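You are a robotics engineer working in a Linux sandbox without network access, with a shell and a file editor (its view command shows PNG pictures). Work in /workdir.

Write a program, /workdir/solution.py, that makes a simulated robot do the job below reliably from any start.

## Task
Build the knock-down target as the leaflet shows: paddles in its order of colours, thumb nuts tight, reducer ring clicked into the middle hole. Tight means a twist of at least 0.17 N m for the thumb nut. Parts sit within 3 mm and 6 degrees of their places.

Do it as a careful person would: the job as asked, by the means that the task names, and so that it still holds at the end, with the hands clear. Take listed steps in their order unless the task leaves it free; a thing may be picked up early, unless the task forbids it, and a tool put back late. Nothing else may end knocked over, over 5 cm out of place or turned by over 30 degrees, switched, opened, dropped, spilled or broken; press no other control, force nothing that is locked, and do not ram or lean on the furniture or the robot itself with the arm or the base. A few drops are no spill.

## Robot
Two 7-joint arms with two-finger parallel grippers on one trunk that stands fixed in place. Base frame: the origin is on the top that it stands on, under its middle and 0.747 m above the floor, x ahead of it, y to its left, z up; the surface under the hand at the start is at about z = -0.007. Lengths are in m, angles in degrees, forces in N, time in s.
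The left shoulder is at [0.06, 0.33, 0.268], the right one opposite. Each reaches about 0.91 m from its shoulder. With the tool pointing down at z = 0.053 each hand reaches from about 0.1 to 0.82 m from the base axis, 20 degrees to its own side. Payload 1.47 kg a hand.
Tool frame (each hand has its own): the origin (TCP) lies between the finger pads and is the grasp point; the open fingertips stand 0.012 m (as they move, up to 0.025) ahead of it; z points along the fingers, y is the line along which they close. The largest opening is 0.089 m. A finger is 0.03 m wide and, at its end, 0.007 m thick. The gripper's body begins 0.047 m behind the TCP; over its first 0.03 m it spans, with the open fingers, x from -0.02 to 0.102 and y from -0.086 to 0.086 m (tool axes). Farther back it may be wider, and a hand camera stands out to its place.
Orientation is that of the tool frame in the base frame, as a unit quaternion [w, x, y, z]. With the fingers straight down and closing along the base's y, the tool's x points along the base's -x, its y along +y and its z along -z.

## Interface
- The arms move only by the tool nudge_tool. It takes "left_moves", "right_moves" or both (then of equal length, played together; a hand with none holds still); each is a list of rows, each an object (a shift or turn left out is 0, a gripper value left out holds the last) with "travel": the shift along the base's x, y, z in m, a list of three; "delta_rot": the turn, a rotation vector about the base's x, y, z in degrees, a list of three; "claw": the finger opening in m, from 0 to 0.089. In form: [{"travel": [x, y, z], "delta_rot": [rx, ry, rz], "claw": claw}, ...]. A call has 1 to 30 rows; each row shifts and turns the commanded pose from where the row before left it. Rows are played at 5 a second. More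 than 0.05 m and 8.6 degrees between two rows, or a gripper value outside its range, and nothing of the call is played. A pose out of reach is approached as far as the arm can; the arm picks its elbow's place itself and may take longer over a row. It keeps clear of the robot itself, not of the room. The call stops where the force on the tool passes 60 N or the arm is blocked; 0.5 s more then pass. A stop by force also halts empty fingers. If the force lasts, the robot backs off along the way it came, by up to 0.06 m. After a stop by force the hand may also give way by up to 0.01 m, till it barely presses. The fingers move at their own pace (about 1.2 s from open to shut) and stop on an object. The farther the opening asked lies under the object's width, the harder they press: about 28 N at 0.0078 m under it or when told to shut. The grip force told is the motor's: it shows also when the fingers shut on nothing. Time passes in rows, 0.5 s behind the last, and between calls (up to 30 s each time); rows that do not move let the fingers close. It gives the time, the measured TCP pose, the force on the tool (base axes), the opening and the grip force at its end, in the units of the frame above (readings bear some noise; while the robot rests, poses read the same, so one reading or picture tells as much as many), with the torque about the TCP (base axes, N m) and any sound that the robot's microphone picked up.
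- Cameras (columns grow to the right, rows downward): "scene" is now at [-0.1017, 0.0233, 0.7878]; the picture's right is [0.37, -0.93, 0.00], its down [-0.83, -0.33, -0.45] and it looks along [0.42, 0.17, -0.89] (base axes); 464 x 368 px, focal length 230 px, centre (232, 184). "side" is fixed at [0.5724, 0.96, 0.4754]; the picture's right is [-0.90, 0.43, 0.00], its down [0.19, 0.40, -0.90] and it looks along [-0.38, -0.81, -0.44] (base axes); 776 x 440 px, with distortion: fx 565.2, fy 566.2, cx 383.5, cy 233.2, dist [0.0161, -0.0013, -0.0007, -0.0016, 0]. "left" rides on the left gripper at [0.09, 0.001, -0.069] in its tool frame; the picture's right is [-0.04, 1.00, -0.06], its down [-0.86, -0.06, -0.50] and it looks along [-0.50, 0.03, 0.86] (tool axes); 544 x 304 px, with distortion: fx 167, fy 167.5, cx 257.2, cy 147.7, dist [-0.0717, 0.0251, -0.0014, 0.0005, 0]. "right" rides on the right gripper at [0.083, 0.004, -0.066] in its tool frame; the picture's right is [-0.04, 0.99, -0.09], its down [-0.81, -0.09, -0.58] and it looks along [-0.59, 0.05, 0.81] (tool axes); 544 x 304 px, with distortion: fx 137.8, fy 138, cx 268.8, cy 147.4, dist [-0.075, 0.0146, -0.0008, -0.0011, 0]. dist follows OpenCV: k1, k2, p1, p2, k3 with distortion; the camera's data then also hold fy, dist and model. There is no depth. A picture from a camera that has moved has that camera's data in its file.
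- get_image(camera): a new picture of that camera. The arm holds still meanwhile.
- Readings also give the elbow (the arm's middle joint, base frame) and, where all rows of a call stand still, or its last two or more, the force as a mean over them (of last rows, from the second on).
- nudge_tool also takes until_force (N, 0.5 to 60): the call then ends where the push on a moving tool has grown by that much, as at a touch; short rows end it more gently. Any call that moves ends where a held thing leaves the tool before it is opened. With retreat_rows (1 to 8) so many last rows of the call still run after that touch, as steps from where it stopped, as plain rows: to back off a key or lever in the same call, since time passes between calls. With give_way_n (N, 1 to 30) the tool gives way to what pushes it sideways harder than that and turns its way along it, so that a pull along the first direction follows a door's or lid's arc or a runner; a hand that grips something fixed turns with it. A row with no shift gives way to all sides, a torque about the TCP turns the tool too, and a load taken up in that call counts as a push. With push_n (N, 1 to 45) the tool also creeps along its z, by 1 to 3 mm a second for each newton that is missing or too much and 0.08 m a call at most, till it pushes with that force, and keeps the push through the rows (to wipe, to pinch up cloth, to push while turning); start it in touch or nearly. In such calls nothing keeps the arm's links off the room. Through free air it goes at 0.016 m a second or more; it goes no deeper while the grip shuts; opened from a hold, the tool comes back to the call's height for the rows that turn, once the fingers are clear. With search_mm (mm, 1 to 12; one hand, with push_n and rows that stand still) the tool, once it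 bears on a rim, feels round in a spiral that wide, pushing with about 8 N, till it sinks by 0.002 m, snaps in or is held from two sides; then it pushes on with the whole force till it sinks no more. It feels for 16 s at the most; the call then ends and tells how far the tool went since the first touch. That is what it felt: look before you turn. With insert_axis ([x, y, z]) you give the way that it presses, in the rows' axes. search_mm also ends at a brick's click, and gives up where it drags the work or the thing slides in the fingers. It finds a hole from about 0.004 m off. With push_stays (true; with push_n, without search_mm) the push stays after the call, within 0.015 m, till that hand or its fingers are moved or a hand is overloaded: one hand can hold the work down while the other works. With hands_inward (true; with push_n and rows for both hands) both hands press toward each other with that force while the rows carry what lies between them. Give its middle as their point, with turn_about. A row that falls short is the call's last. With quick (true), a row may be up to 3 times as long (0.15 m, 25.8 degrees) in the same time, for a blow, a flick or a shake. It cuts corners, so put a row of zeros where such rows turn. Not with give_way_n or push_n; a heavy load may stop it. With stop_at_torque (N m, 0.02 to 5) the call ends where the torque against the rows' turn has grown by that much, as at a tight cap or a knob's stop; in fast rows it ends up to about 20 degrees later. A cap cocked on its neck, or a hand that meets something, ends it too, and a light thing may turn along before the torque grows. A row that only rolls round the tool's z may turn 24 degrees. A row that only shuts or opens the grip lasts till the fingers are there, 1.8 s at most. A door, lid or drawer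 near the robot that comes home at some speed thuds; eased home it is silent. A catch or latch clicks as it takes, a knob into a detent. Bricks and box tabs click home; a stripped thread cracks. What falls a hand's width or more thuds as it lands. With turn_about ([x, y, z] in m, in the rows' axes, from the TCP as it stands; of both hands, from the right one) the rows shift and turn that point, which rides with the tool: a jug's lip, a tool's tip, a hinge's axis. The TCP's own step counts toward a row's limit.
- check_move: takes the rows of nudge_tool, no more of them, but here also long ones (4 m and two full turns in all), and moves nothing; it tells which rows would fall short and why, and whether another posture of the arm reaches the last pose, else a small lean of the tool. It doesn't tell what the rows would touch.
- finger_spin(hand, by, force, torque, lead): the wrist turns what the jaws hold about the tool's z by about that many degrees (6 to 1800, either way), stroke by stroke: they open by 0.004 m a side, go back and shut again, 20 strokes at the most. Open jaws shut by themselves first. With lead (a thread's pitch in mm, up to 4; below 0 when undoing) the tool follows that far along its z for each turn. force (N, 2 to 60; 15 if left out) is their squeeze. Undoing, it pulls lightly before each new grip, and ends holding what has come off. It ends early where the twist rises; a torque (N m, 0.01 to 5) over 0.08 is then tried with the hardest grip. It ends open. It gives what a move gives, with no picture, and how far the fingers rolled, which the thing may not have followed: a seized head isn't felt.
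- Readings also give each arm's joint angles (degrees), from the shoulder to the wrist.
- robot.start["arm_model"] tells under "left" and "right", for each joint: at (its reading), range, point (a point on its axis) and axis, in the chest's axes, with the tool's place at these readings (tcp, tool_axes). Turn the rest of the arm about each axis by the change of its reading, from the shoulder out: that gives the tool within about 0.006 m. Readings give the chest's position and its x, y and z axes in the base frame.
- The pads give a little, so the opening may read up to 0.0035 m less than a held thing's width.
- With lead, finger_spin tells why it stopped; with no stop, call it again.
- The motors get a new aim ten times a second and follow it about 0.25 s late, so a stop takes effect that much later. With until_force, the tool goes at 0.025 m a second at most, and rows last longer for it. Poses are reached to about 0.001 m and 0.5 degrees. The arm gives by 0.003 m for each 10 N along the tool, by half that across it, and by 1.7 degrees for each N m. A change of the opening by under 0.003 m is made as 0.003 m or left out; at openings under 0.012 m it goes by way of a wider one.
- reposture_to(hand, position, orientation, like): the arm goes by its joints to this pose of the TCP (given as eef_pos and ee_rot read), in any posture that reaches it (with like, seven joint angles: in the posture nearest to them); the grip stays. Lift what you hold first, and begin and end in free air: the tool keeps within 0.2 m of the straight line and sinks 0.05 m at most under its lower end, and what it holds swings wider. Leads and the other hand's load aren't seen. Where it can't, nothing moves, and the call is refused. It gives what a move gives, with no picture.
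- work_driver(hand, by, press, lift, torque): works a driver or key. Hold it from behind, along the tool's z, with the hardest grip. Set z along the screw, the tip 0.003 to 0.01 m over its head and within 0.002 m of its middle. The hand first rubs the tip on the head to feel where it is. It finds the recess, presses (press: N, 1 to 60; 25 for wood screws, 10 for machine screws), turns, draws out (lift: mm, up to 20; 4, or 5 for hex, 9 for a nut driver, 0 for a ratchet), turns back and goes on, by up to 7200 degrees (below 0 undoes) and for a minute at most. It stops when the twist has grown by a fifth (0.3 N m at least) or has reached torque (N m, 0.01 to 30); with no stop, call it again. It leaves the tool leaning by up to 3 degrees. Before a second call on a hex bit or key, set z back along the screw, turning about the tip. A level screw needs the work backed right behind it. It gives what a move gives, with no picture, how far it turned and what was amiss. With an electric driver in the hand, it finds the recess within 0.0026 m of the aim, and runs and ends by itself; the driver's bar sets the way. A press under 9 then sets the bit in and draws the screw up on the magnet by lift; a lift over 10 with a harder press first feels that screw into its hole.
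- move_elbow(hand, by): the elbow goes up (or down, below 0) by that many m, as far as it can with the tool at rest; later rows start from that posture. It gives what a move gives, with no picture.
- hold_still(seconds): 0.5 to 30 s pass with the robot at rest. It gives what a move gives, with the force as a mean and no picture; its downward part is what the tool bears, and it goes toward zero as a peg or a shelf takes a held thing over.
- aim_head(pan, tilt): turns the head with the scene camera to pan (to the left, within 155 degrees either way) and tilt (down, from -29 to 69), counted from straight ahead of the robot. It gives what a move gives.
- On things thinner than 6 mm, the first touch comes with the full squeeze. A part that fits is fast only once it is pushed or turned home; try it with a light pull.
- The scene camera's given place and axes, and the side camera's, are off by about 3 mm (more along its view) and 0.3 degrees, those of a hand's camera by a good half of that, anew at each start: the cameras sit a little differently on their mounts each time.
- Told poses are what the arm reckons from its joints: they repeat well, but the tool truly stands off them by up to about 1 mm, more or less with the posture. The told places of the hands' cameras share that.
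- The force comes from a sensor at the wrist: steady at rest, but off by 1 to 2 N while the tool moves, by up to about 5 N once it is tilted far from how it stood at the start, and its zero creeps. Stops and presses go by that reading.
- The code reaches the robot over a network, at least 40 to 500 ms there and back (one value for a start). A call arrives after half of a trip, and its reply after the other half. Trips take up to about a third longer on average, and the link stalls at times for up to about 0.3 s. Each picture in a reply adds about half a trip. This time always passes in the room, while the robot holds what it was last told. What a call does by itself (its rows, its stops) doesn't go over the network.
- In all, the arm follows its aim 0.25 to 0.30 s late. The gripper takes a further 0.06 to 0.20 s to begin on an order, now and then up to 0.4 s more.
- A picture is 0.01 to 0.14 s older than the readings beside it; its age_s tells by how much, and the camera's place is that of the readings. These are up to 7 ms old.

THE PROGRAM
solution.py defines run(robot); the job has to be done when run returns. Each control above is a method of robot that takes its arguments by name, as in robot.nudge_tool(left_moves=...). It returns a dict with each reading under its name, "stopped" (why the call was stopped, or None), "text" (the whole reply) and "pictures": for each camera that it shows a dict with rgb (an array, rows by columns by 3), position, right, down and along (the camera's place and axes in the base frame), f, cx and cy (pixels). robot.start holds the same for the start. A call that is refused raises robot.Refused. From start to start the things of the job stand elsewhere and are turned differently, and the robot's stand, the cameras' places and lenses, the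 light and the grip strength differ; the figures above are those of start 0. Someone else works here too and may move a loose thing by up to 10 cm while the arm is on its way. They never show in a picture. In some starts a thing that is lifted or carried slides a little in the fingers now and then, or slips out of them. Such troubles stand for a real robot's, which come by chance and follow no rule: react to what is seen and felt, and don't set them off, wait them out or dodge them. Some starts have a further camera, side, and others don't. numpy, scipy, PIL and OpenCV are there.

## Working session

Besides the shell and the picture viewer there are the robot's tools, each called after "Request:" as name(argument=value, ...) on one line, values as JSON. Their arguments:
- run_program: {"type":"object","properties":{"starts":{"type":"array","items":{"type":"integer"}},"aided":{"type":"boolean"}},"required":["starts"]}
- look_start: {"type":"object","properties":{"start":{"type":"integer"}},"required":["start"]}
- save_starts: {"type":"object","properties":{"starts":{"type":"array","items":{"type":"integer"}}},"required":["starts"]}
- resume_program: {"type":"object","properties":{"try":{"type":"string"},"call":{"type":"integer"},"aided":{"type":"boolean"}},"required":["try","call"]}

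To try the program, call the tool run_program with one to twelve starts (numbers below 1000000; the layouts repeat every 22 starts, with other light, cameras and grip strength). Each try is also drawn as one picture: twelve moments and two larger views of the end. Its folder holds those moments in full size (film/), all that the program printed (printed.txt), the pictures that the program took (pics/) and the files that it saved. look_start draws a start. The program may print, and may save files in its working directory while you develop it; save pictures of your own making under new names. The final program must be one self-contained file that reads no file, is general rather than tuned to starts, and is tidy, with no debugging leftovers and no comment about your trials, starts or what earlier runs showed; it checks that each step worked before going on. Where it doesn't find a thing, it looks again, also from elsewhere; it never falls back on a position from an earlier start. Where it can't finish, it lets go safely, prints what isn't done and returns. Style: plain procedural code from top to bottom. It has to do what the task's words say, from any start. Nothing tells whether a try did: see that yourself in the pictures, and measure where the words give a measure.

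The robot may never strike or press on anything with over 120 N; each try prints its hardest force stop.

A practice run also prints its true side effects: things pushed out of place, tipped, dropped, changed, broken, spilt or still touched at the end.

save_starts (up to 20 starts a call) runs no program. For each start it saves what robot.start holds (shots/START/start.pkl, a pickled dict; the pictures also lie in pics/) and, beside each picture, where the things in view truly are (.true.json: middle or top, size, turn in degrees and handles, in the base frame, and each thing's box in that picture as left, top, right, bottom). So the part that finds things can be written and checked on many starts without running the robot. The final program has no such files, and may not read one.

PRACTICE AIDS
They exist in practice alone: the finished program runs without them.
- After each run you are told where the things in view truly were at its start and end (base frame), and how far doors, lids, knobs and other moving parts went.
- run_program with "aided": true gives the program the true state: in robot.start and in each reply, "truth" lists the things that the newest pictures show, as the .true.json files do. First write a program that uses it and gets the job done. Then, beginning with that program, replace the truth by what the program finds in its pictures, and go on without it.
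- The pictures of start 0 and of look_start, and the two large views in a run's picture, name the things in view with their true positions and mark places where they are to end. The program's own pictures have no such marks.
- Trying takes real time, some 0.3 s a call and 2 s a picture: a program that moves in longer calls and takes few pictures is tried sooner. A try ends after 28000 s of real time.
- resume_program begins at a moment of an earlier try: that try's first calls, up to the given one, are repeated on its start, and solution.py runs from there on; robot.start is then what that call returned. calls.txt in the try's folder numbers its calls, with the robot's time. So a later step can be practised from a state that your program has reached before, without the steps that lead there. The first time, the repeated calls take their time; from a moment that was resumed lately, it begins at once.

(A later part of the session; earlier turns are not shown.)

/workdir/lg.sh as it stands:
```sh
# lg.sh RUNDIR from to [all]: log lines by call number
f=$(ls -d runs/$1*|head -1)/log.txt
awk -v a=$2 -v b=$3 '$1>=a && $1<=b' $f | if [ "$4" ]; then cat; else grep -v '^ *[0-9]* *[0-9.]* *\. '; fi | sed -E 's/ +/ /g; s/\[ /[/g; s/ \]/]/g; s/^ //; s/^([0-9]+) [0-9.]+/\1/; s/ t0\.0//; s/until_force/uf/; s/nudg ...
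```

Request:
run_program(starts=[121,122,123,124,125,126,127,128,129,130,131])

```text
start 121: the program ran to its end; ended at 1835 s after 1099 calls; force stops 0; side effects: none; picture: runs/040_start121/film.png
truly, at the start (base frame, m): target back middle [0.32, 0.184, 0.022], turned -89.0 degrees; buffer strip middle [0.473, 0.199, -0.002], turned -87.0 degrees; yellow paddle middle [0.137, -0.066, -0.003], turned -88.0 degrees; orange paddle middle [0.393, -0.071, -0.003], turned -88.0 degrees; red paddle middle [0.416, 0.008, -0.003], turned -99.0 degrees; orange paddle middle [0.279, -0.105, -0.003], turned -108.0 degrees; yellow paddle middle [0.26, -0.017, -0.003], turned -98.0 degrees; keeper bar middle [0.513, -0.07, -0.003], turned -85.0 degrees; spacer middle [0.176, 0.327, 0.01], turned -180.0 degrees; spacer middle [0.152, 0.181, 0.01], turned -177.0 degrees; spacer middle [0.167, 0.25, 0.01], turned 152.0 degrees; spacer middle [0.191, 0.124, 0.01], turned 150.0 degrees; face plate middle [0.331, 0.456, 0.003], turned 5.0 degrees; thumb nut middle [0.429, 0.321, 0.0], turned -177.0 degrees; thumb nut middle [0.426, 0.253, 0.0], turned 173.0 degrees; thumb nut middle [0.421, 0.113, 0.0], turned 178.0 degrees
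truly, at the end (base frame, m): target back middle [0.32, 0.184, 0.022], turned -89.0 degrees; buffer strip middle [0.35, 0.185, 0.006], turned -89.0 degrees; yellow paddle middle [0.321, 0.098, 0.018], turned -89.0 degrees; orange paddle middle [0.319, 0.227, 0.018], turned -89.0 degrees; red paddle middle [0.32, 0.183, 0.018], turned -89.0 degrees; orange paddle middle [0.321, 0.141, 0.018], turned -89.0 degrees; yellow paddle middle [0.319, 0.27, 0.018], turned -89.0 degrees; keeper bar middle [0.277, 0.184, 0.03], turned -89.0 degrees; spacer middle [0.376, 0.302, 0.019], turned 135.0 degrees; spacer middle [0.379, 0.068, 0.019], turned 152.0 degrees; spacer middle [0.262, 0.299, 0.019], turned 124.0 degrees; spacer middle [0.264, 0.066, 0.019], turned 134.0 degrees; face plate middle [0.321, 0.185, 0.05], turned -89.0 degrees; thumb nut middle [0.375, 0.301, 0.049], turned -147.0 degrees; thumb nut middle [0.379, 0.068, 0.049], turned -82.0 degrees; thumb nut middle [0.261, 0.3, 0.049], turned -178.0 degrees
The target is built.
/workdir/runs/040_start121 {} calls 1099 clock 1834.5 real 1980 cpu 53

start 122: the program ran to its end; ended at 1606 s after 1159 calls; force stops 0; side effects: none; picture: runs/040_start122/film.png
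truly, at the start (base frame, m): target back middle [0.274, 0.224, 0.019], turned -88.0 degrees; buffer strip middle [0.458, 0.222, -0.003], turned -89.0 degrees; yellow paddle middle [0.146, 0.048, -0.004], turned -68.0 degrees; orange paddle middle [0.37, 0.045, -0.004], turned -80.0 degrees; red paddle middle [0.342, -0.027, -0.004], turned -111.0 degrees; orange paddle middle [0.231, -0.022, -0.004], turned -67.0 degrees; yellow paddle middle [0.177, -0.133, -0.004], turned -78.0 degrees; keeper bar middle [0.46, -0.049, -0.004], turned -99.0 degrees; spacer middle [0.173, 0.298, 0.008], turned -154.0 degrees; spacer middle [0.17, 0.243, 0.008], turned -178.0 degrees; spacer middle [0.151, 0.141, 0.008], turned 154.0 degrees; spacer middle [0.089, 0.137, 0.008], turned -146.0 degrees; face plate middle [0.322, 0.471, 0.002], turned 6.0 degrees; thumb nut middle [0.377, 0.31, -0.001], turned -139.0 degrees; thumb nut middle [0.371, 0.232, -0.001], turned -123.0 degrees; thumb nut middle [0.391, 0.154, -0.001], turned -179.0 degrees
truly, at the end (base frame, m): target back middle [0.278, 0.22, 0.019], turned -88.0 degrees; buffer strip middle [0.304, 0.221, 0.004], turned -88.0 degrees; yellow paddle middle [0.276, 0.296, 0.015], turned -88.0 degrees; orange paddle middle [0.276, 0.258, 0.015], turned -88.0 degrees; red paddle middle [0.278, 0.22, 0.015], turned -88.0 degrees; orange paddle middle [0.279, 0.182, 0.015], turned -88.0 degrees; yellow paddle middle [0.28, 0.144, 0.015], turned -88.0 degrees; keeper bar middle [0.24, 0.219, 0.025], turned -89.0 degrees; spacer middle [0.326, 0.324, 0.016], turned 132.0 degrees; spacer middle [0.225, 0.322, 0.016], turned 150.0 degrees; spacer middle [0.231, 0.117, 0.016], turned 139.0 degrees; spacer middle [0.331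, 0.119, 0.016], turned -174.0 degrees; face plate middle [0.278, 0.22, 0.043], turned -88.0 degrees; thumb nut middle [0.326, 0.324, 0.042], turned -3.0 degrees; thumb nut middle [0.225, 0.321, 0.042], turned 44.0 degrees; thumb nut middle [0.331, 0.119, 0.042], turned -3.0 degrees
The target is built.
/workdir/runs/040_start122 {} calls 1159 clock 1605.9 real 1954 cpu 56

start 123: the program ran to its end; ended at 1803 s after 1138 calls; force stops 0; side effects: none; picture: runs/040_start123/film.png
truly, at the start (base frame, m): target back middle [0.3, 0.165, 0.029], turned -87.0 degrees; buffer strip middle [0.466, 0.205, 0.006], turned -89.0 degrees; yellow paddle middle [0.367, -0.01, 0.005], turned 93.0 degrees; orange paddle middle [0.229, -0.071, 0.005], turned 98.0 degrees; red paddle middle [0.354, -0.071, 0.005], turned -112.0 degrees; orange paddle middle [0.214, -0.008, 0.005], turned -114.0 degrees; yellow paddle middle [0.209, -0.155, 0.005], turned -101.0 degrees; keeper bar middle [0.472, -0.05, 0.005], turned -84.0 degrees; spacer middle [0.18, 0.302, 0.018], turned 180.0 degrees; spacer middle [0.188, 0.208, 0.018], turned 138.0 degrees; spacer middle [0.203, 0.127, 0.018], turned 175.0 degrees; spacer middle [0.157, 0.07, 0.018], turned -174.0 degrees; face plate middle [0.328, 0.406, 0.011], turned -5.0 degrees; thumb nut middle [0.391, 0.262, 0.008], turned -155.0 degrees; thumb nut middle [0.337, -0.155, 0.008], turned -163.0 degrees; thumb nut middle [0.408, 0.153, 0.008], turned 173.0 degrees
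truly, at the end (base frame, m): target back middle [0.3, 0.165, 0.029], turned -87.0 degrees; buffer strip middle [0.328, 0.165, 0.014], turned -87.0 degrees; yellow paddle middle [0.296, 0.246, 0.025], turned -87.0 degrees; orange paddle middle [0.302, 0.124, 0.025], turned -87.0 degrees; red paddle middle [0.3, 0.165, 0.025], turned -87.0 degrees; orange paddle middle [0.298, 0.206, 0.025], turned -87.0 degrees; yellow paddle middle [0.304, 0.083, 0.025], turned -87.0 degrees; keeper bar middle [0.259, 0.163, 0.037], turned -87.0 degrees; spacer middle [0.349, 0.277, 0.026], turned 23.0 degrees; spacer middle [0.241, 0.272, 0.026], turned 103.0 degrees; spacer middle [0.252, 0.052, 0.026], turned 167.0 degrees; spacer middle [0.36, 0.057, 0.026], turned 156.0 degrees; face plate middle [0.3, 0.164, 0.056], turned -87.0 degrees; thumb nut middle [0.348, 0.277, 0.054], turned 110.0 degrees; thumb nut middle [0.359, 0.057, 0.054], turned -166.0 degrees; thumb nut middle [0.24, 0.272, 0.054], turned 46.0 degrees
Trying again: the fingers did not get hold of the strip.
Trying again: the fingers did not get hold of the bar.
The target is built.
/workdir/runs/040_start123 {} calls 1138 clock 1802.5 real 1992 cpu 76

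start 124: the program ran to its end; ended at 1778 s after 1130 calls; force stops 0; side effects: none; picture: runs/040_start124/film.png
truly, at the start (base frame, m): target back middle [0.359, 0.082, 0.018], turned -98.0 degrees; buffer strip middle [0.53, 0.114, -0.004], turned -105.0 degrees; yellow paddle middle [0.241, -0.096, -0.005], turned -108.0 degrees; orange paddle middle [0.328, -0.162, -0.005], turned 60.0 degrees; red paddle middle [0.37, -0.114, -0.005], turned -111.0 degrees; orange paddle middle [0.139, -0.068, -0.005], turned -113.0 degrees; yellow paddle middle [0.121, -0.139, -0.005], turned 52.0 degrees; keeper bar middle [0.457, -0.16, -0.004], turned -96.0 degrees; spacer middle [0.165, 0.172, 0.008], turned -168.0 degrees; spacer middle [0.242, 0.096, 0.008], turned 164.0 degrees; spacer middle [0.252, 0.128, 0.008], turned 134.0 degrees; spacer middle [0.167, 0.069, 0.008], turned 162.0 degrees; face plate middle [0.451, 0.325, 0.001], turned -9.0 degrees; thumb nut middle [0.484, 0.205, -0.002], turned 151.0 degrees; thumb nut middle [0.374, 0.232, -0.002], turned 167.0 degrees; thumb nut middle [0.458, 0.046, -0.002], turned 169.0 degrees
truly, at the end (base frame, m): target back middle [0.359, 0.082, 0.018], turned -98.0 degrees; buffer strip middle [0.386, 0.078, 0.004], turned -98.0 degrees; yellow paddle middle [0.37, 0.16, 0.015], turned -98.0 degrees; orange paddle middle [0.365, 0.121, 0.015], turned -98.0 degrees; red paddle middle [0.359, 0.082, 0.015], turned -98.0 degrees; orange paddle middle [0.353, 0.044, 0.015], turned -98.0 degrees; yellow paddle middle [0.347, 0.005, 0.015], turned -98.0 degrees; keeper bar middle [0.321, 0.087, 0.025], turned -98.0 degrees; spacer middle [0.396, -0.029, 0.015], turned 150.0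 degrees; spacer middle [0.324, 0.193, 0.015], turned -176.0 degrees; spacer middle [0.425, 0.178, 0.015], turned 108.0 degrees; spacer middle [0.294, -0.015, 0.015], turned -158.0 degrees; face plate middle [0.359, 0.082, 0.043], turned -98.0 degrees; thumb nut middle [0.425, 0.179, 0.042], turned -103.0 degrees; thumb nut middle [0.395, -0.029, 0.042], turned -100.0 degrees; thumb nut middle [0.323, 0.194, 0.042], turned -85.0 degrees
Trying again: the nut is not felt where it is seen.
The target is built.
/workdir/runs/040_start124 {} calls 1130 clock 1778.4 real 1980 cpu 56

start 125: the program ran to its end; ended at 1823 s after 1105 calls; force stops 0; side effects: none; picture: runs/040_start125/film.png
truly, at the start (base frame, m): target back middle [0.337, 0.165, 0.026], turned -90.0 degrees; buffer strip middle [0.497, 0.134, 0.002], turned -89.0 degrees; yellow paddle middle [0.21, -0.043, 0.001], turned -82.0 degrees; orange paddle middle [0.408, -0.08, 0.001], turned -87.0 degrees; red paddle middle [0.247, -0.161, 0.001], turned -83.0 degrees; orange paddle middle [0.405, -0.133, 0.001], turned 94.0 degrees; yellow paddle middle [0.257, -0.089, 0.001], turned 93.0 degrees; keeper bar middle [0.48, -0.157, 0.002], turned -98.0 degrees; spacer middle [0.172, 0.236, 0.015], turned -148.0 degrees; spacer middle [0.209, 0.199, 0.015], turned -132.0 degrees; spacer middle [0.193, 0.15, 0.015], turned 177.0 degrees; spacer middle [0.231, 0.027, 0.015], turned 176.0 degrees; face plate middle [0.353, 0.402, 0.007], turned -3.0 degrees; thumb nut middle [0.446, 0.253, 0.004], turned -165.0 degrees; thumb nut middle [0.451, 0.177, 0.004], turned -175.0 degrees; thumb nut middle [0.455, 0.052, 0.004], turned -166.0 degrees
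truly, at the end (base frame, m): target back middle [0.337, 0.165, 0.026], turned -90.0 degrees; buffer strip middle [0.366, 0.166, 0.01], turned -90.0 degrees; yellow paddle middle [0.337, 0.249, 0.022], turned -90.0 degrees; orange paddle middle [0.337, 0.208, 0.022], turned -90.0 degrees; red paddle middle [0.337, 0.166, 0.022], turned -90.0 degrees; orange paddle middle [0.338, 0.124, 0.022], turned -90.0 degrees; yellow paddle middle [0.338, 0.083, 0.022], turned -90.0 degrees; keeper bar middle [0.296, 0.166, 0.034], turned -90.0 degrees; spacer middle [0.393, 0.054, 0.023], turned 164.0 degrees; spacer middle [0.281, 0.278, 0.023], turned -166.0 degrees; spacer middle [0.283, 0.053, 0.023], turned 171.0 degrees; spacer middle [0.392, 0.278, 0.023], turned -147.0 degrees; face plate middle [0.338, 0.166, 0.053], turned -90.0 degrees; thumb nut middle [0.392, 0.279, 0.052], turned 77.0 degrees; thumb nut middle [0.281, 0.278, 0.052], turned 79.0 degrees; thumb nut middle [0.283, 0.052, 0.052], turned 82.0 degrees
The target is built.
/workdir/runs/040_start125 {} calls 1105 clock 1822.7 real 2145 cpu 55

start 126: the program ran to its end; ended at 1493 s after 1033 calls; force stops 0; side effects: none; picture: runs/040_start126/film.png
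truly, at the start (base frame, m): target back middle [0.358, 0.169, 0.025], turned -88.0 degrees; buffer strip middle [0.505, 0.128, 0.003], turned -92.0 degrees; yellow paddle middle [0.255, -0.095, 0.002], turned -55.0 degrees; orange paddle middle [0.394, -0.037, 0.002], turned -101.0 degrees; red paddle middle [0.278, 0.002, 0.002], turned -100.0 degrees; orange paddle middle [0.204, -0.191, 0.002], turned -77.0 degrees; yellow paddle middle [0.401, -0.087, 0.002], turned -93.0 degrees; keeper bar middle [0.487, -0.091, 0.002], turned -97.0 degrees; spacer middle [0.266, 0.226, 0.014], turned -157.0 degrees; spacer middle [0.199, 0.208, 0.014], turned -149.0 degrees; spacer middle [0.19, 0.143, 0.014], turned 167.0 degrees; spacer middle [0.227, 0.111, 0.014], turned 156.0 degrees; face plate middle [0.365, 0.371, 0.008], turned 6.0 degrees; thumb nut middle [0.447, 0.204, 0.005], turned 176.0 degrees; thumb nut middle [0.449, 0.15, 0.005], turned -179.0 degrees; thumb nut middle [0.445, -0.217, 0.005], turned 143.0 degrees
truly, at the end (base frame, m): target back middle [0.358, 0.169, 0.025], turned -88.0 degrees; buffer strip middle [0.384, 0.169, 0.01], turned -89.0 degrees; yellow paddle middle [0.36, 0.092, 0.021], turned -88.0 degrees; orange paddle middle [0.357, 0.206, 0.021], turned -90.0 degrees; red paddle middle [0.358, 0.169, 0.021], turned -89.0 degrees; orange paddle middle [0.359, 0.13, 0.021], turned -89.0 degrees; yellow paddle middle [0.356, 0.246, 0.021], turned -89.0 degrees; keeper bar middle [0.32, 0.168, 0.032], turned -89.0 degrees; spacer middle [0.305, 0.271, 0.022], turned 143.0 degrees; spacer middle [0.411, 0.066, 0.022], turned -178.0 degrees; spacer middle [0.31, 0.064, 0.022], turned 154.0 degrees; spacer middle [0.406, 0.273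, 0.022], turned 165.0 degrees; face plate middle [0.358, 0.168, 0.049], turned -89.0 degrees; thumb nut middle [0.406, 0.274, 0.049], turned 4.0 degrees; thumb nut middle [0.305, 0.271, 0.049], turned 61.0 degrees; thumb nut middle [0.412, 0.067, 0.049], turned 67.0 degrees
The target is built.
/workdir/runs/040_start126 {} calls 1033 clock 1493.0 real 1778 cpu 54

start 127: the program ran to its end; ended at 2068 s after 1170 calls; force stops 0; side effects: none; picture: runs/040_start127/film.png
truly, at the start (base frame, m): target back middle [0.322, 0.185, 0.026], turned -86.0 degrees; buffer strip middle [0.473, 0.174, 0.003], turned -89.0 degrees; yellow paddle middle [0.19, -0.117, 0.002], turned 68.0 degrees; orange paddle middle [0.372, -0.041, 0.002], turned 83.0 degrees; red paddle middle [0.365, 0.032, 0.002], turned 99.0 degrees; orange paddle middle [0.24, 0.024, 0.002], turned -76.0 degrees; yellow paddle middle [0.218, -0.065, 0.002], turned 87.0 degrees; keeper bar middle [0.449, -0.08, 0.003], turned -102.0 degrees; spacer middle [0.192, 0.326, 0.015], turned -171.0 degrees; spacer middle [0.171, 0.12, 0.015], turned -169.0 degrees; spacer middle [0.225, 0.134, 0.015], turned -174.0 degrees; spacer middle [0.158, 0.182, 0.015], turned 164.0 degrees; face plate middle [0.232, 0.456, 0.008], turned 1.0 degrees; thumb nut middle [0.43, 0.299, 0.005], turned -174.0 degrees; thumb nut middle [0.42, 0.227, 0.005], turned 169.0 degrees; thumb nut middle [0.433, 0.14, 0.005], turned -177.0 degrees
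truly, at the end (base frame, m): target back middle [0.322, 0.185, 0.026], turned -86.0 degrees; buffer strip middle [0.348, 0.188, 0.011], turned -86.0 degrees; yellow paddle middle [0.326, 0.107, 0.022], turned -86.0 degrees; orange paddle middle [0.324, 0.146, 0.022], turned -86.0 degrees; red paddle middle [0.321, 0.185, 0.022], turned -86.0 degrees; orange paddle middle [0.318, 0.225, 0.022], turned -87.0 degrees; yellow paddle middle [0.316, 0.264, 0.022], turned -86.0 degrees; keeper bar middle [0.283, 0.183, 0.033], turned -86.0 degrees; spacer middle [0.381, 0.083, 0.023], turned -48.0 degrees; spacer middle [0.277, 0.076, 0.023], turned 176.0 degrees; spacer middle [0.366, 0.294, 0.023], turned -170.0 degrees; spacer middle [0.263, 0.288, 0.023], turned 123.0 degrees; face plate middle [0.322, 0.186, 0.051], turned -86.0 degrees; thumb nut middle [0.366, 0.295, 0.05], turned 70.0 degrees; thumb nut middle [0.381, 0.083, 0.05], turned 38.0 degrees; thumb nut middle [0.262, 0.287, 0.05], turned -59.0 degrees
Trying again: the nut is no longer where it was seen.
The target is built.
/workdir/runs/040_start127 {} calls 1170 clock 2067.4 real 2264 cpu 57

start 128: the program ran to its end; ended at 1962 s after 1177 calls; force stops 0; side effects: none; picture: runs/040_start128/film.png
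truly, at the start (base frame, m): target back middle [0.331, 0.211, 0.02], turned -94.0 degrees; buffer strip middle [0.481, 0.212, -0.002], turned -94.0 degrees; yellow paddle middle [0.149, 0.001, -0.003], turned -73.0 degrees; orange paddle middle [0.215, -0.104, -0.003], turned -113.0 degrees; red paddle middle [0.387, 0.041, -0.003], turned -86.0 degrees; orange paddle middle [0.321, -0.088, -0.003], turned -95.0 degrees; yellow paddle middle [0.267, -0.014, -0.003], turned -78.0 degrees; keeper bar middle [0.467, -0.056, -0.002], turned -87.0 degrees; spacer middle [0.17, 0.291, 0.009], turned 146.0 degrees; spacer middle [0.227, 0.299, 0.009], turned 177.0 degrees; spacer middle [0.225, 0.258, 0.009], turned 161.0 degrees; spacer middle [0.211, 0.206, 0.009], turned 134.0 degrees; face plate middle [0.291, 0.422, 0.003], turned 19.0 degrees; thumb nut middle [0.432, 0.293, 0.0], turned 166.0 degrees; thumb nut middle [0.435, 0.194, 0.0], turned -174.0 degrees; thumb nut middle [0.428, 0.127, 0.0], turned -173.0 degrees
truly, at the end (base frame, m): target back middle [0.333, 0.204, 0.02], turned -95.0 degrees; buffer strip middle [0.36, 0.203, 0.006], turned -95.0 degrees; yellow paddle middle [0.327, 0.128, 0.016], turned -95.0 degrees; orange paddle middle [0.33, 0.166, 0.016], turned -95.0 degrees; red paddle middle [0.333, 0.204, 0.016], turned -95.0 degrees; orange paddle middle [0.336, 0.242, 0.016], turned -95.0 degrees; yellow paddle middle [0.339, 0.281, 0.016], turned -95.0 degrees; keeper bar middle [0.295, 0.208, 0.027], turned -95.0 degrees; spacer middle [0.376, 0.097, 0.017], turned -74.0 degrees; spacer middle [0.392, 0.304, 0.017], turned 156.0 degrees; spacer middle [0.291, 0.312, 0.017], turned 109.0 degrees; spacer middle [0.274, 0.105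, 0.017], turned 119.0 degrees; face plate middle [0.334, 0.204, 0.045], turned -95.0 degrees; thumb nut middle [0.392, 0.304, 0.044], turned -127.0 degrees; thumb nut middle [0.291, 0.312, 0.044], turned 13.0 degrees; thumb nut middle [0.274, 0.105, 0.044], turned -51.0 degrees
Trying again: the fingers did not get hold of the paddle.
Trying again: the plate slipped out of the fingers.
The target is built.
/workdir/runs/040_start128 {} calls 1177 clock 1961.6 real 2140 cpu 71

start 129: the program ran to its end; ended at 2195 s after 1128 calls; force stops 0; side effects: none; picture: runs/040_start129/film.png
truly, at the start (base frame, m): target back middle [0.322, 0.17, 0.028], turned -87.0 degrees; buffer strip middle [0.499, 0.22, 0.004], turned -94.0 degrees; yellow paddle middle [0.256, 0.001, 0.003], turned -95.0 degrees; orange paddle middle [0.265, -0.13, 0.003], turned -90.0 degrees; red paddle middle [0.24, -0.063, 0.003], turned -80.0 degrees; orange paddle middle [0.359, -0.08, 0.003], turned 109.0 degrees; yellow paddle middle [0.394, -0.012, 0.003], turned 87.0 degrees; keeper bar middle [0.499, -0.054, 0.003], turned -91.0 degrees; spacer middle [0.211, 0.293, 0.017], turned 158.0 degrees; spacer middle [0.176, 0.241, 0.017], turned -173.0 degrees; spacer middle [0.184, 0.131, 0.017], turned -163.0 degrees; spacer middle [0.225, 0.16, 0.017], turned -160.0 degrees; face plate middle [0.367, 0.407, 0.009], turned 1.0 degrees; thumb nut middle [0.425, 0.305, 0.006], turned -165.0 degrees; thumb nut middle [0.424, 0.213, 0.006], turned 176.0 degrees; thumb nut middle [0.445, 0.153, 0.006], turned -177.0 degrees
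truly, at the end (base frame, m): target back middle [0.321, 0.169, 0.028], turned -87.0 degrees; buffer strip middle [0.351, 0.17, 0.012], turned -88.0 degrees; yellow paddle middle [0.318, 0.254, 0.024], turned -88.0 degrees; orange paddle middle [0.323, 0.127, 0.024], turned -87.0 degrees; red paddle middle [0.322, 0.169, 0.024], turned -87.0 degrees; orange paddle middle [0.318, 0.211, 0.024], turned -87.0 degrees; yellow paddle middle [0.325, 0.083, 0.024], turned -88.0 degrees; keeper bar middle [0.279, 0.168, 0.036], turned -87.0 degrees; spacer middle [0.373, 0.286, 0.025], turned 147.0 degrees; spacer middle [0.26, 0.281, 0.025], turned 147.0 degrees; spacer middle [0.383, 0.056, 0.025], turned 171.0 degrees; spacer middle [0.27, 0.052, 0.025], turned -174.0 degrees; face plate middle [0.322, 0.168, 0.056], turned -87.0 degrees; thumb nut middle [0.373, 0.287, 0.055], turned -11.0 degrees; thumb nut middle [0.383, 0.056, 0.055], turned 75.0 degrees; thumb nut middle [0.26, 0.282, 0.055], turned 43.0 degrees
Trying again: the fingers did not get hold of the paddle.
The target is built.
/workdir/runs/040_start129 {} calls 1128 clock 2194.7 real 2275 cpu 63

start 130: the program ran to its end; ended at 2003 s after 1269 calls; force stops 1, the hardest at 70 N; side effects: none; picture: runs/040_start130/film.png
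truly, at the start (base frame, m): target back middle [0.309, 0.192, 0.024], turned -93.0 degrees; buffer strip middle [0.465, 0.173, 0.0], turned -90.0 degrees; yellow paddle middle [0.339, -0.104, -0.001], turned -109.0 degrees; orange paddle middle [0.181, -0.009, -0.001], turned 81.0 degrees; red paddle middle [0.232, -0.078, -0.001], turned 67.0 degrees; orange paddle middle [0.121, -0.119, -0.001], turned 61.0 degrees; yellow paddle middle [0.375, 0.007, -0.001], turned 98.0 degrees; keeper bar middle [0.462, -0.096, 0.0], turned -96.0 degrees; spacer middle [0.118, 0.191, 0.013], turned -158.0 degrees; spacer middle [0.145, 0.235, 0.013], turned 170.0 degrees; spacer middle [0.205, 0.212, 0.013], turned 163.0 degrees; spacer middle [0.188, 0.142, 0.013], turned 171.0 degrees; face plate middle [0.292, 0.45, 0.006], turned 0.0 degrees; thumb nut middle [0.422, 0.324, 0.002], turned 169.0 degrees; thumb nut middle [0.415, 0.222, 0.002], turned 174.0 degrees; thumb nut middle [0.42, 0.151, 0.002], turned -173.0 degrees
truly, at the end (base frame, m): target back middle [0.309, 0.192, 0.024], turned -93.0 degrees; buffer strip middle [0.338, 0.191, 0.009], turned -93.0 degrees; yellow paddle middle [0.305, 0.109, 0.02], turned -93.0 degrees; orange paddle middle [0.31, 0.235, 0.02], turned -93.0 degrees; red paddle middle [0.308, 0.193, 0.02], turned -93.0 degrees; orange paddle middle [0.306, 0.151, 0.02], turned -93.0 degrees; yellow paddle middle [0.312, 0.277, 0.02], turned -93.0 degrees; keeper bar middle [0.267, 0.195, 0.032], turned -93.0 degrees; spacer middle [0.359, 0.077, 0.021], turned 167.0 degrees; spacer middle [0.259, 0.309, 0.021], turned 123.0 degrees; spacer middle [0.37, 0.302, 0.021], turned -59.0 degrees; spacer middle [0.248, 0.082, 0.021],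 turned 171.0 degrees; face plate middle [0.309, 0.192, 0.051], turned -92.0 degrees; thumb nut middle [0.37, 0.303, 0.05], turned 45.0 degrees; thumb nut middle [0.259, 0.308, 0.05], turned 108.0 degrees; thumb nut middle [0.248, 0.082, 0.05], turned 154.0 degrees
Trying again: the bar slipped out of the fingers.
Trying again: the spacer slipped out of the fingers.
The target is built.
/workdir/runs/040_start130 {} calls 1269 clock 2002.9 real 2083 cpu 82

start 131: the program ran to its end; ended at 2353 s after 1392 calls; force stops 0; side effects: none; picture: runs/040_start131/film.png
truly, at the start (base frame, m): target back middle [0.326, 0.176, 0.029], turned -97.0 degrees; buffer strip middle [0.503, 0.16, 0.005], turned -94.0 degrees; yellow paddle middle [0.254, -0.005, 0.004], turned 83.0 degrees; orange paddle middle [0.327, -0.084, 0.004], turned 77.0 degrees; red paddle middle [0.214, -0.084, 0.004], turned -89.0 degrees; orange paddle middle [0.213, -0.15, 0.004], turned 87.0 degrees; yellow paddle middle [0.374, -0.018, 0.004], turned 97.0 degrees; keeper bar middle [0.425, -0.17, 0.004], turned -97.0 degrees; spacer middle [0.182, 0.276, 0.017], turned -139.0 degrees; spacer middle [0.213, 0.224, 0.017], turned -161.0 degrees; spacer middle [0.191, 0.172, 0.017], turned -172.0 degrees; spacer middle [0.163, 0.094, 0.017], turned 162.0 degrees; face plate middle [0.392, 0.409, 0.01], turned -2.0 degrees; thumb nut middle [0.449, 0.242, 0.007], turned 161.0 degrees; thumb nut middle [0.426, 0.182, 0.007], turned -165.0 degrees; thumb nut middle [0.422, 0.084, 0.007], turned 178.0 degrees
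truly, at the end (base frame, m): target back middle [0.319, 0.174, 0.029], turned -99.0 degrees; buffer strip middle [0.35, 0.17, 0.013], turned -99.0 degrees; yellow paddle middle [0.333, 0.26, 0.025], turned -99.0 degrees; orange paddle middle [0.326, 0.217, 0.025], turned -98.0 degrees; red paddle middle [0.319, 0.175, 0.025], turned -99.0 degrees; orange paddle middle [0.311, 0.133, 0.025], turned -99.0 degrees; yellow paddle middle [0.305, 0.09, 0.025], turned -99.0 degrees; keeper bar middle [0.276, 0.181, 0.037], turned -99.0 degrees; spacer middle [0.358, 0.052, 0.026], turned -50.0 degrees; spacer middle [0.281, 0.297, 0.026], turned 137.0 degrees; spacer middle [0.246, 0.069, 0.026], turned 177.0 degrees; spacer middle [0.393, 0.279, 0.026], turned -180.0 degrees; face plate middle [0.32, 0.174, 0.057], turned -99.0 degrees; thumb nut middle [0.245, 0.069, 0.056], turned -72.0 degrees; thumb nut middle [0.393, 0.28, 0.056], turned -131.0 degrees; thumb nut middle [0.281, 0.298, 0.056], turned -52.0 degrees
Trying again: the plate slipped out of the fingers.
Trying again: the nut slipped out of the fingers.
Trying again: the nut is no longer where it was seen.
The target is built.
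/workdir/runs/040_start131 {} calls 1392 clock 2352.8 real 2396 cpu 91
```

```bash
cd /workdir; cat > ck.py <<'E'
import sys,re,glob
for f in sorted(glob.glob('runs/%s_*/log.txt'%sys.argv[1])):
    L=open(f).read().split('\n'); s=''; k=None
    for l in L:
        if '> screw_down' in l: k='n'; s+=' |'
        if '> do_step' in l: k='r' if 'ring' in l else None; s+=' RING' if k else ''
        if k and '= tighten' in l: s+=' '+l.split()[4]
        if k and '= touch' in l: s+=' h'+l.split()[4]
        if k=='r' and 'push_n' in l: s+=' rub' if 'search' in l else ' P'+re.search(r"push_n': (\d+)",l)[1]
        if 'heard' in l and k=='r': s+=' '+re.search(r'heard: (\w+)',l)[1]
    print(f[5:-8],s)
E
python3 ck.py 040; grep -l leant runs/040*/log.txt; for s in 122 128 131; do echo == $s; grep -E "= fit (back|plate) sup (0.[7-9]|1)|> do_step" runs/040_start$s/log.txt | python3 -c "
import sys,re,numpy as np
last=None;st=''
for l in sys.stdin:
    if 'do_step' in l: pst=st; st=l.split('do_step')[1].strip(); continue
    p=np.array(re.search(r'at \[(.*?)\]',l)[1].split(),float)
    if 'plate' in l and p[2]<5: continue
    if last is not None and st and np.linalg.norm(p[:2]-last)>2.5: print(l.split()[0],pst,'->',st,last,p)
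    last=p[:2]
"; done; grep -h "passed\|60 N" runs/040_start130/log.txt | cut -c1-330 | head -3
```

```text
040_start121  | 0.40 h-1.0 | 0.30 h-0.9 | 0.39 h-1.2 | 0.42 h-1.8 RING h0.2 h7.3 rub snap h0.1 h-0.0
040_start122  | 0.31 h-1.3 | 0.27 h-1.0 | 0.35 h-1.3 | 0.38 h-1.2 RING h0.1 h5.8 rub h1.2 h0.8 P15 h0.9 P28 snap h-0.3
040_start123  | 0.27 h-0.9 | 0.37 h-1.1 | 0.35 h-1.0 | 0.36 h-1.0 RING h0.2 h6.7 rub h6.8 rub snap h-0.2 h0.1
040_start124  | 0.27 h-1.0 | 0.30 h-1.2 | 0.27 h-1.5 | 0.32 h-1.0 RING h0.4 h6.8 rub snap h0.1 h0.2
040_start125  | 0.40 h-1.2 | 0.28 h-0.7 | 0.32 h-1.0 | 0.32 h-0.9 RING h0.4 h1.1 P15 snap h-0.1
040_start126  | 0.34 h-1.1 | 0.29 h-0.9 | 0.34 h-0.7 | 0.27 h-1.1 RING h0.0 h1.2 h0.9 P15 h1.2 P28 snap h-0.1
040_start127  | 0.27 h-0.9 | 0.32 h-1.1 | 0.28 h-1.1 | 0.28 h-0.7 RING h0.1 h1.2 P15 h1.2 P28 h1.3 P40 snap h0.1
040_start128  | 0.30 h-1.0 | 0.29 h-1.1 | 0.30 h-1.2 | 0.29 h-1.0 RING h0.1 h6.8 rub snap h-0.1 h0.2
040_start129  | 0.33 h-1.1 | 0.28 h-1.1 | 0.27 h-1.1 | 0.39 h-1.1 RING h0.5 h1.0 h1.1 P15 h1.0 P28 snap h-0.3
040_start130  | 0.34 h-0.6 | 0.33 h-1.1 | 0.30 h-1.1 | 0.40 h-1.1 RING h0.2 h7.0 rub h1.1 h1.5 P15 h1.4 P28 h1.6 P40 snap h0.3
040_start131  | 0.28 h-0.8 | 0.30 h-1.4 | 0.27 h-1.6 | 0.33 h-1.3 RING h-0.2 h1.4 P15 h1.6 P28 h1.7 P40 snap h0.2
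== 122
207 paddle (-0.3, 80, 20) -> paddle (-0.3, 40, 20) [274.2 223.3] [279.2 220.7   0. ]
== 128
== 131
168 strip (28, 0, 8) -> paddle (-0.3, 80, 20) [326.6 175.2] [326.8 171.4   0. ]
271 paddle (-0.3, 0, 20) -> paddle (-0.3, -40, 20) [326.3 171.6] [318.8 174.6   0. ]
1259 1984.5     . nudge l 8 {'push_n': 40} [339.2 190.6  86.6] y-17.2 t0.3 F [-0.8, -1.8, 3.0] M [-0.02, 0.03, 0.0] g 0.0177 1.2 E-8/56  heard: snap stops so far: 1, the hardest at 70 N stopped in row 8 (left hand): the force on the tool passed its limit at 70 N (the readings are from after the stop)
```

```bash
cd /workdir; W=270 sh lg.sh 040_start122 181 208 all | grep -v "look #"; echo; W=270 sh lg.sh 040_start131 160 168 all| grep -v "look #"; W=270 sh lg.sh 040_start131 263 271 all| grep -v "look #"
```

```text
181 . r 13 uf: 6 [361.9 43. 47.4] y9.9 t0.2 F [0.0, 0.0, 0.6] M [0.0, -0.01, 0.0] g 0.0211 0.1 E2/53 
182 . r 7 uf: 6 [362. 42.7 27.3] y9.9 t0.2 F [0.2, 0.1, 0.5] M [-0.02, 0.03, 0.0] g 0.0211 0.0 E2/52 
183 . r 1 [362. 42.8 27.3] y10.1 t0.2 F [0.1, 0.0, 0.4] M [0.01, 0.01, -0.01] g 0.0112 21.3 E2/52 
184 . r 5 [361.8 42.3 112.6] y10.1 t0.2 F [0.2, 0.0, 0.0] M [-0.01, 0.02, -0.01] g 0.0112 21.6 E1/54 
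184 > carry right
185 = way_round [array([404., 53.]), array([396., 266.])]
186 . r 8 [399.1 181.4 112.] y6.8 t0.2 F [0.3, -0.2, 0.2] M [0.03, 0.03, -0.01] g 0.0112 21.3 E2/48 
187 . r 8 [307.6 262.7 112.4] y3.2 t0.2 F [-0.1, -0.2, 0.3] M [0.03, -0.01, -0.01] g 0.0112 21.5 E1/45 
188 . r 2 [265.4 260.8 112.6] y2.1 F [0.2, -0.1, 0.1] M [0.02, 0.01, -0.01] g 0.0112 21.9 E1/47 
188 > insert right paddle (-0.3, 40, 20)
190 = fit back sup 0.87 d [0. 0.1 0.] r[0. 0. 0.] at [274.2 223.3 0.] y2.2 
191 . r 10 uf: 6 [265.7 260.6 65.] y2.1 t0.1 F [0.2, -0.1, 0.4] M [0.01, 0.02, 0.0] g 0.0112 21.5 E2/45 
192 . r 1 [264.8 260.4 59.2] y2.1 t0.3 F [0.1, -0.1, 0.1] M [0.01, 0.02, 0.0] g 0.0112 21.6 E2/45 
193 . r 17 uf: 6 [264.6 261.2 50.] y2.2 t0.5 F [-0.3, 0.0, 1.1] M [0.0, 0.01, 0.0] g 0.0112 22.0 E2/45 @13 TOUCH
194 . r 8 push_n: 8 [264.6 261.4 49.8] y2.2 t0.5 F [-2.1, -2.4, 8.2] M [-0.12, -0.25, 0.0] g 0.0112 21.3 E2/45 
195 . r 8 push_n: 8, search_mm: 4 [268.8 257.5 49.7] y2.9 t1.3 F [3.2, 5.3, 7.7] M [0.06, -0.29, -0.04] g 0.0112 21.5 E2/45 the right tool went since the first touch: [0.0041, -0.004, -0.0005]
195 = insert False [3.6 -3.3 3.5] r[0.9 -0.8 0.7]
195 > let_go right
196 . r 1 [268.7 257.5 49.6] y2.7 t1.4 F [0.4, 0.1, 0.6] M [-0.02, 0.06, -0.01] g 0.0195 0.0 E2/45 
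197 . r 5 [265.2 250.6 131.3] y3.2 t0.3 F [0.1, -0.1, 0.2] M [0.01, 0.02, -0.01] g 0.0195 0.2 E1/48 
197 > hover paddle (-0.3, 40, 20)
197 > ready right
198 . r 1 [265.6 250.5 164.2] y3.2 t0.2 F [0.0, 0.0, 0.1] M [-0.01, 0.0, -0.01] g 0.0195 0.1 E1/49 
199 . r 8 [271.7 225.2 185.2] y61.4 t0.4 F [-0.1, 0.0, 0.5] M [0.0, -0.02, 0.0] g 0.0195 0.0 E-0/51 
200 . r 1 [273.7 223.1 188.6] y69.0 t0.2 F [-0.2, 0.0, 0.3] M [-0.02, -0.02, 0.0] g 0.0195 0.0 E-1/51 
201 . repos r 0 [274. 223.1 190.1] y68.8 t0.2 F [0.0, 0.1, 0.6] M [-0.01, -0.02, -0.01] g 0.0195 0.1 E-1/51 
204 = plan right grasp [264.9 260.7 46.3] y2.2 release [264.9 260.7 46.3] y2.2 t0.0 w12 checks 4
205 . r 1 [274. 223.1 190.] y68.8 t0.2 F [0.2, 0.0, 0.5] M [0.0, 0.02, -0.01] g 0.0696 0.0 E-1/51 
207 = fit back sup 0.98 d [5. -2.6 0.] r[0. 0. -0.2] at [279.2 220.7 0.] y1.9 
208 . r 8 [270.9 254.7 142.1] y9.2 t0.4 F [0.3, -0.1, 0.6] M [0.0, 0.02, 0.0] g 0.0696 0.1 E1/48 

160 . r 9 uf: 6 [327.6 261.2 69.8] y173.0 t0.2 F [0.9, 0.0, 0.8] M [0.01, 0.13, -0.01] g 0.0129 23.9 E-3/43 
161 . r 1 [327.6 261.3 65.] y173.0 t0.2 F [0.8, 0.3, 0.2] M [-0.04, 0.1, 0.0] g 0.0129 24.1 E-3/43 
162 . r 18 uf: 6 [328.6 261.6 54.4] y172.8 t0.5 F [0.2, 0.1, 1.3] M [-0.03, 0.07, -0.01] g 0.0129 24.3 E-3/43 @13 TOUCH
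163 . r 8 push_n: 8 [328.6 262.1 53.6] y172.8 t0.7 F [-0.6, -2.6, 8.2] M [-0.07, -0.17, 0.02] g 0.0129 24.1 E-3/43 
164 . r 8 push_n: 8, search_mm: 4 [328.4 257.5 50.6] y172.2 t1.1 F [0.9, -0.9, 1.5] M [-0.07, 0.14, 0.03] g 0.0129 24.4 E-4/43 the right tool went since the first touch: [-0.0003, -0.0047, -0.0028] @8 it sank and bears again, or is held from two sides
164 = insert True [0.2 -3.8 1.2] r[1. -0.3 -0.6]
164 > let_go right
165 . r 1 [327.8 258.4 50.5] y172.3 t1.1 F [0.7, 0.3, 0.4] M [-0.05, 0.09, 0.0] g 0.0209 0.1 E-4/43 
166 . r 5 [327.4 256.2 140.7] y172.3 t1.1 F [0.9, 0.0, 0.5] M [-0.01, 0.12, 0.0] g 0.0209 0.2 E-3/46 
168 = fit back sup 0.89 d [0.2 -3.8 0.] r[0. 0. 0.2] at [326.8 171.4 0.] y-7.0 
168 = fit paddle sup 0.95 d [-1. -0.1 0.] r[0. 0. -0.6] at [335.9 256.3 21.4] y-7.7 
168 = seen_seated True
168 > do_step paddle (-0.3, 40, 20)
168 > ready right
263 . l 9 uf: 6 [312. 130.1 69.6] y-7.0 t0.2 F [0.1, -0.2, 0.3] M [0.03, 0.01, 0.02] g 0.0129 22.7 E-4/56 
264 . l 1 [311.9 129.9 64.8] y-7.0 t0.2 F [0.2, -0.2, 0.3] M [0.03, 0.03, 0.01] g 0.0129 22.3 E-3/56 
265 . l 18 uf: 6 [312.9 129.8 55.] y-7.0 t0.4 F [0.3, -0.1, 0.5] M [0.02, 0.02, 0.02] g 0.0129 22.6 E-3/56 @12 TOUCH
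266 . l 8 push_n: 8 [312.7 129.8 52.5] y-7.0 t0.5 F [-1.5, 0.6, 6.8] M [-0.01, -0.25, 0.03] g 0.0129 23.0 E-3/56 
267 . l 8 push_n: 8, search_mm: 4 [302.9 134.8 49.7] y-8.9 t0.9 F [-2.8, -9.4, 10.7] M [-0.19, -0.2, 0.09] g 0.0129 22.9 E-3/56 the left tool went since the first touch: [-0.0101, 0.0051, -0.0027]
267 = insert True [-9.3 4.6 0.2] r[-0.8 -0.8 -1.9]
267 > let_go left
268 . l 1 [302.8 134.8 49.6] y-8.9 t0.9 F [0.0, -0.3, 0.3] M [0.04, -0.01, 0.01] g 0.0209 0.0 E-3/56 
269 . l 5 [300.1 141.1 134.5] y-8.9 F [-0.1, -0.2, -0.1] M [0.03, -0.01, 0.01] g 0.0209 0.1 E-7/55 
271 = fit back sup 0.14 d [1.9 -6. 0.] r[0. 0. -1.] at [328.2 165.6 0.] y-8.0 
271 = fit back sup 0.90 d [0.5 -1. 0.] r[0. 0. -1.] at [318.8 174.6 0.] y-9.0 
271 = fit back sup 0.50 d [1. -1.4 0.] r[0. 0. -1.] at [315.4 152.2 0.] y-9.0 
271 = fit back sup 0.53 d [0.4 -4.2 0.] r[0. 0. -1.] at [312.7 135.5 0.] y-9.0 
271 = fit paddle sup 0.93 d [-0.8 1.1 0.] r[0. 0. 0.4] at [311. 133.5 21.4] y-8.5 
271 = seen_seated True
271 > do_step paddle (-0.3, -80, 20)
271 > ready left
```

```bash
cd /workdir; grep -l crack runs/*/log.txt; cat runs/04*/log.txt runs/035*/log.txt | grep -o "heard: [a-z ,]*" | sed 's/ stop.*//' | sort | uniq -c; cat > t36.py <<'E'
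import sys,glob,cv2,numpy as np
rows=[]
for r,idx in eval(sys.argv[1]):
    F=sorted(glob.glob('runs/%s/pics/*.png'%r)); print(r,len(F),F[-1])
    ims=[cv2.putText(cv2.resize((255*(cv2.imread(F[i])/255)**.8).astype(np.uint8),(480,268)),str(i%len(F)),(5,25),0,.8,(0,0,255),2) for i in idx]
    rows+= [np.hstack(ims[i:i+4]) for i in range(0,len(ims),4)]
cv2.imwrite('v/a.png',np.vstack(rows))
E
python3 t36.py "[('039_start102',range(60,171,15)),('039_start109',range(43,150,15))]"
```

```text
     21 heard: snap
      1 heard: thud
039_start102 113 runs/039_start102/pics/999_right.pngTraceback (most recent call last):
  File "/workdir/t36.py", line 5, in <module>
    ims=[cv2.putText(cv2.resize((255*(cv2.imread(F[i])/255)**.8).astype(np.uint8),(480,268)),str(i%len(F)),(5,25),0,.8,(0,0,255),2) for i in idx]
                                                 ~^^^
IndexError: list index out of range
```

View /workdir/v/a.png

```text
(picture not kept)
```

```bash
cd /workdir; for d in runs/039_*; do echo -n "$d $(ls $d/pics/*.png | wc -l); "; done; sed -i "s/%r)); print/%r),key=lambda f:int(f.split('\/')[-1].split('_')[0])); print/" t36.py; python3 t36.py "[('039_start103',range(65,171,15)),('039_start110',range(44,150,15))]"
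```

```text
runs/039_start100 105; runs/039_start101 104; runs/039_start102 113; runs/039_start103 171; runs/039_start104 95; runs/039_start105 96; runs/039_start106 124; runs/039_start107 91; runs/039_start108 96; runs/039_start109 107; runs/039_start110 150; runs/039_start99 102; 039_start103 171 runs/039_start103/pics/1187_left.png
039_start110 150 runs/039_start110/pics/1154_right.png
```

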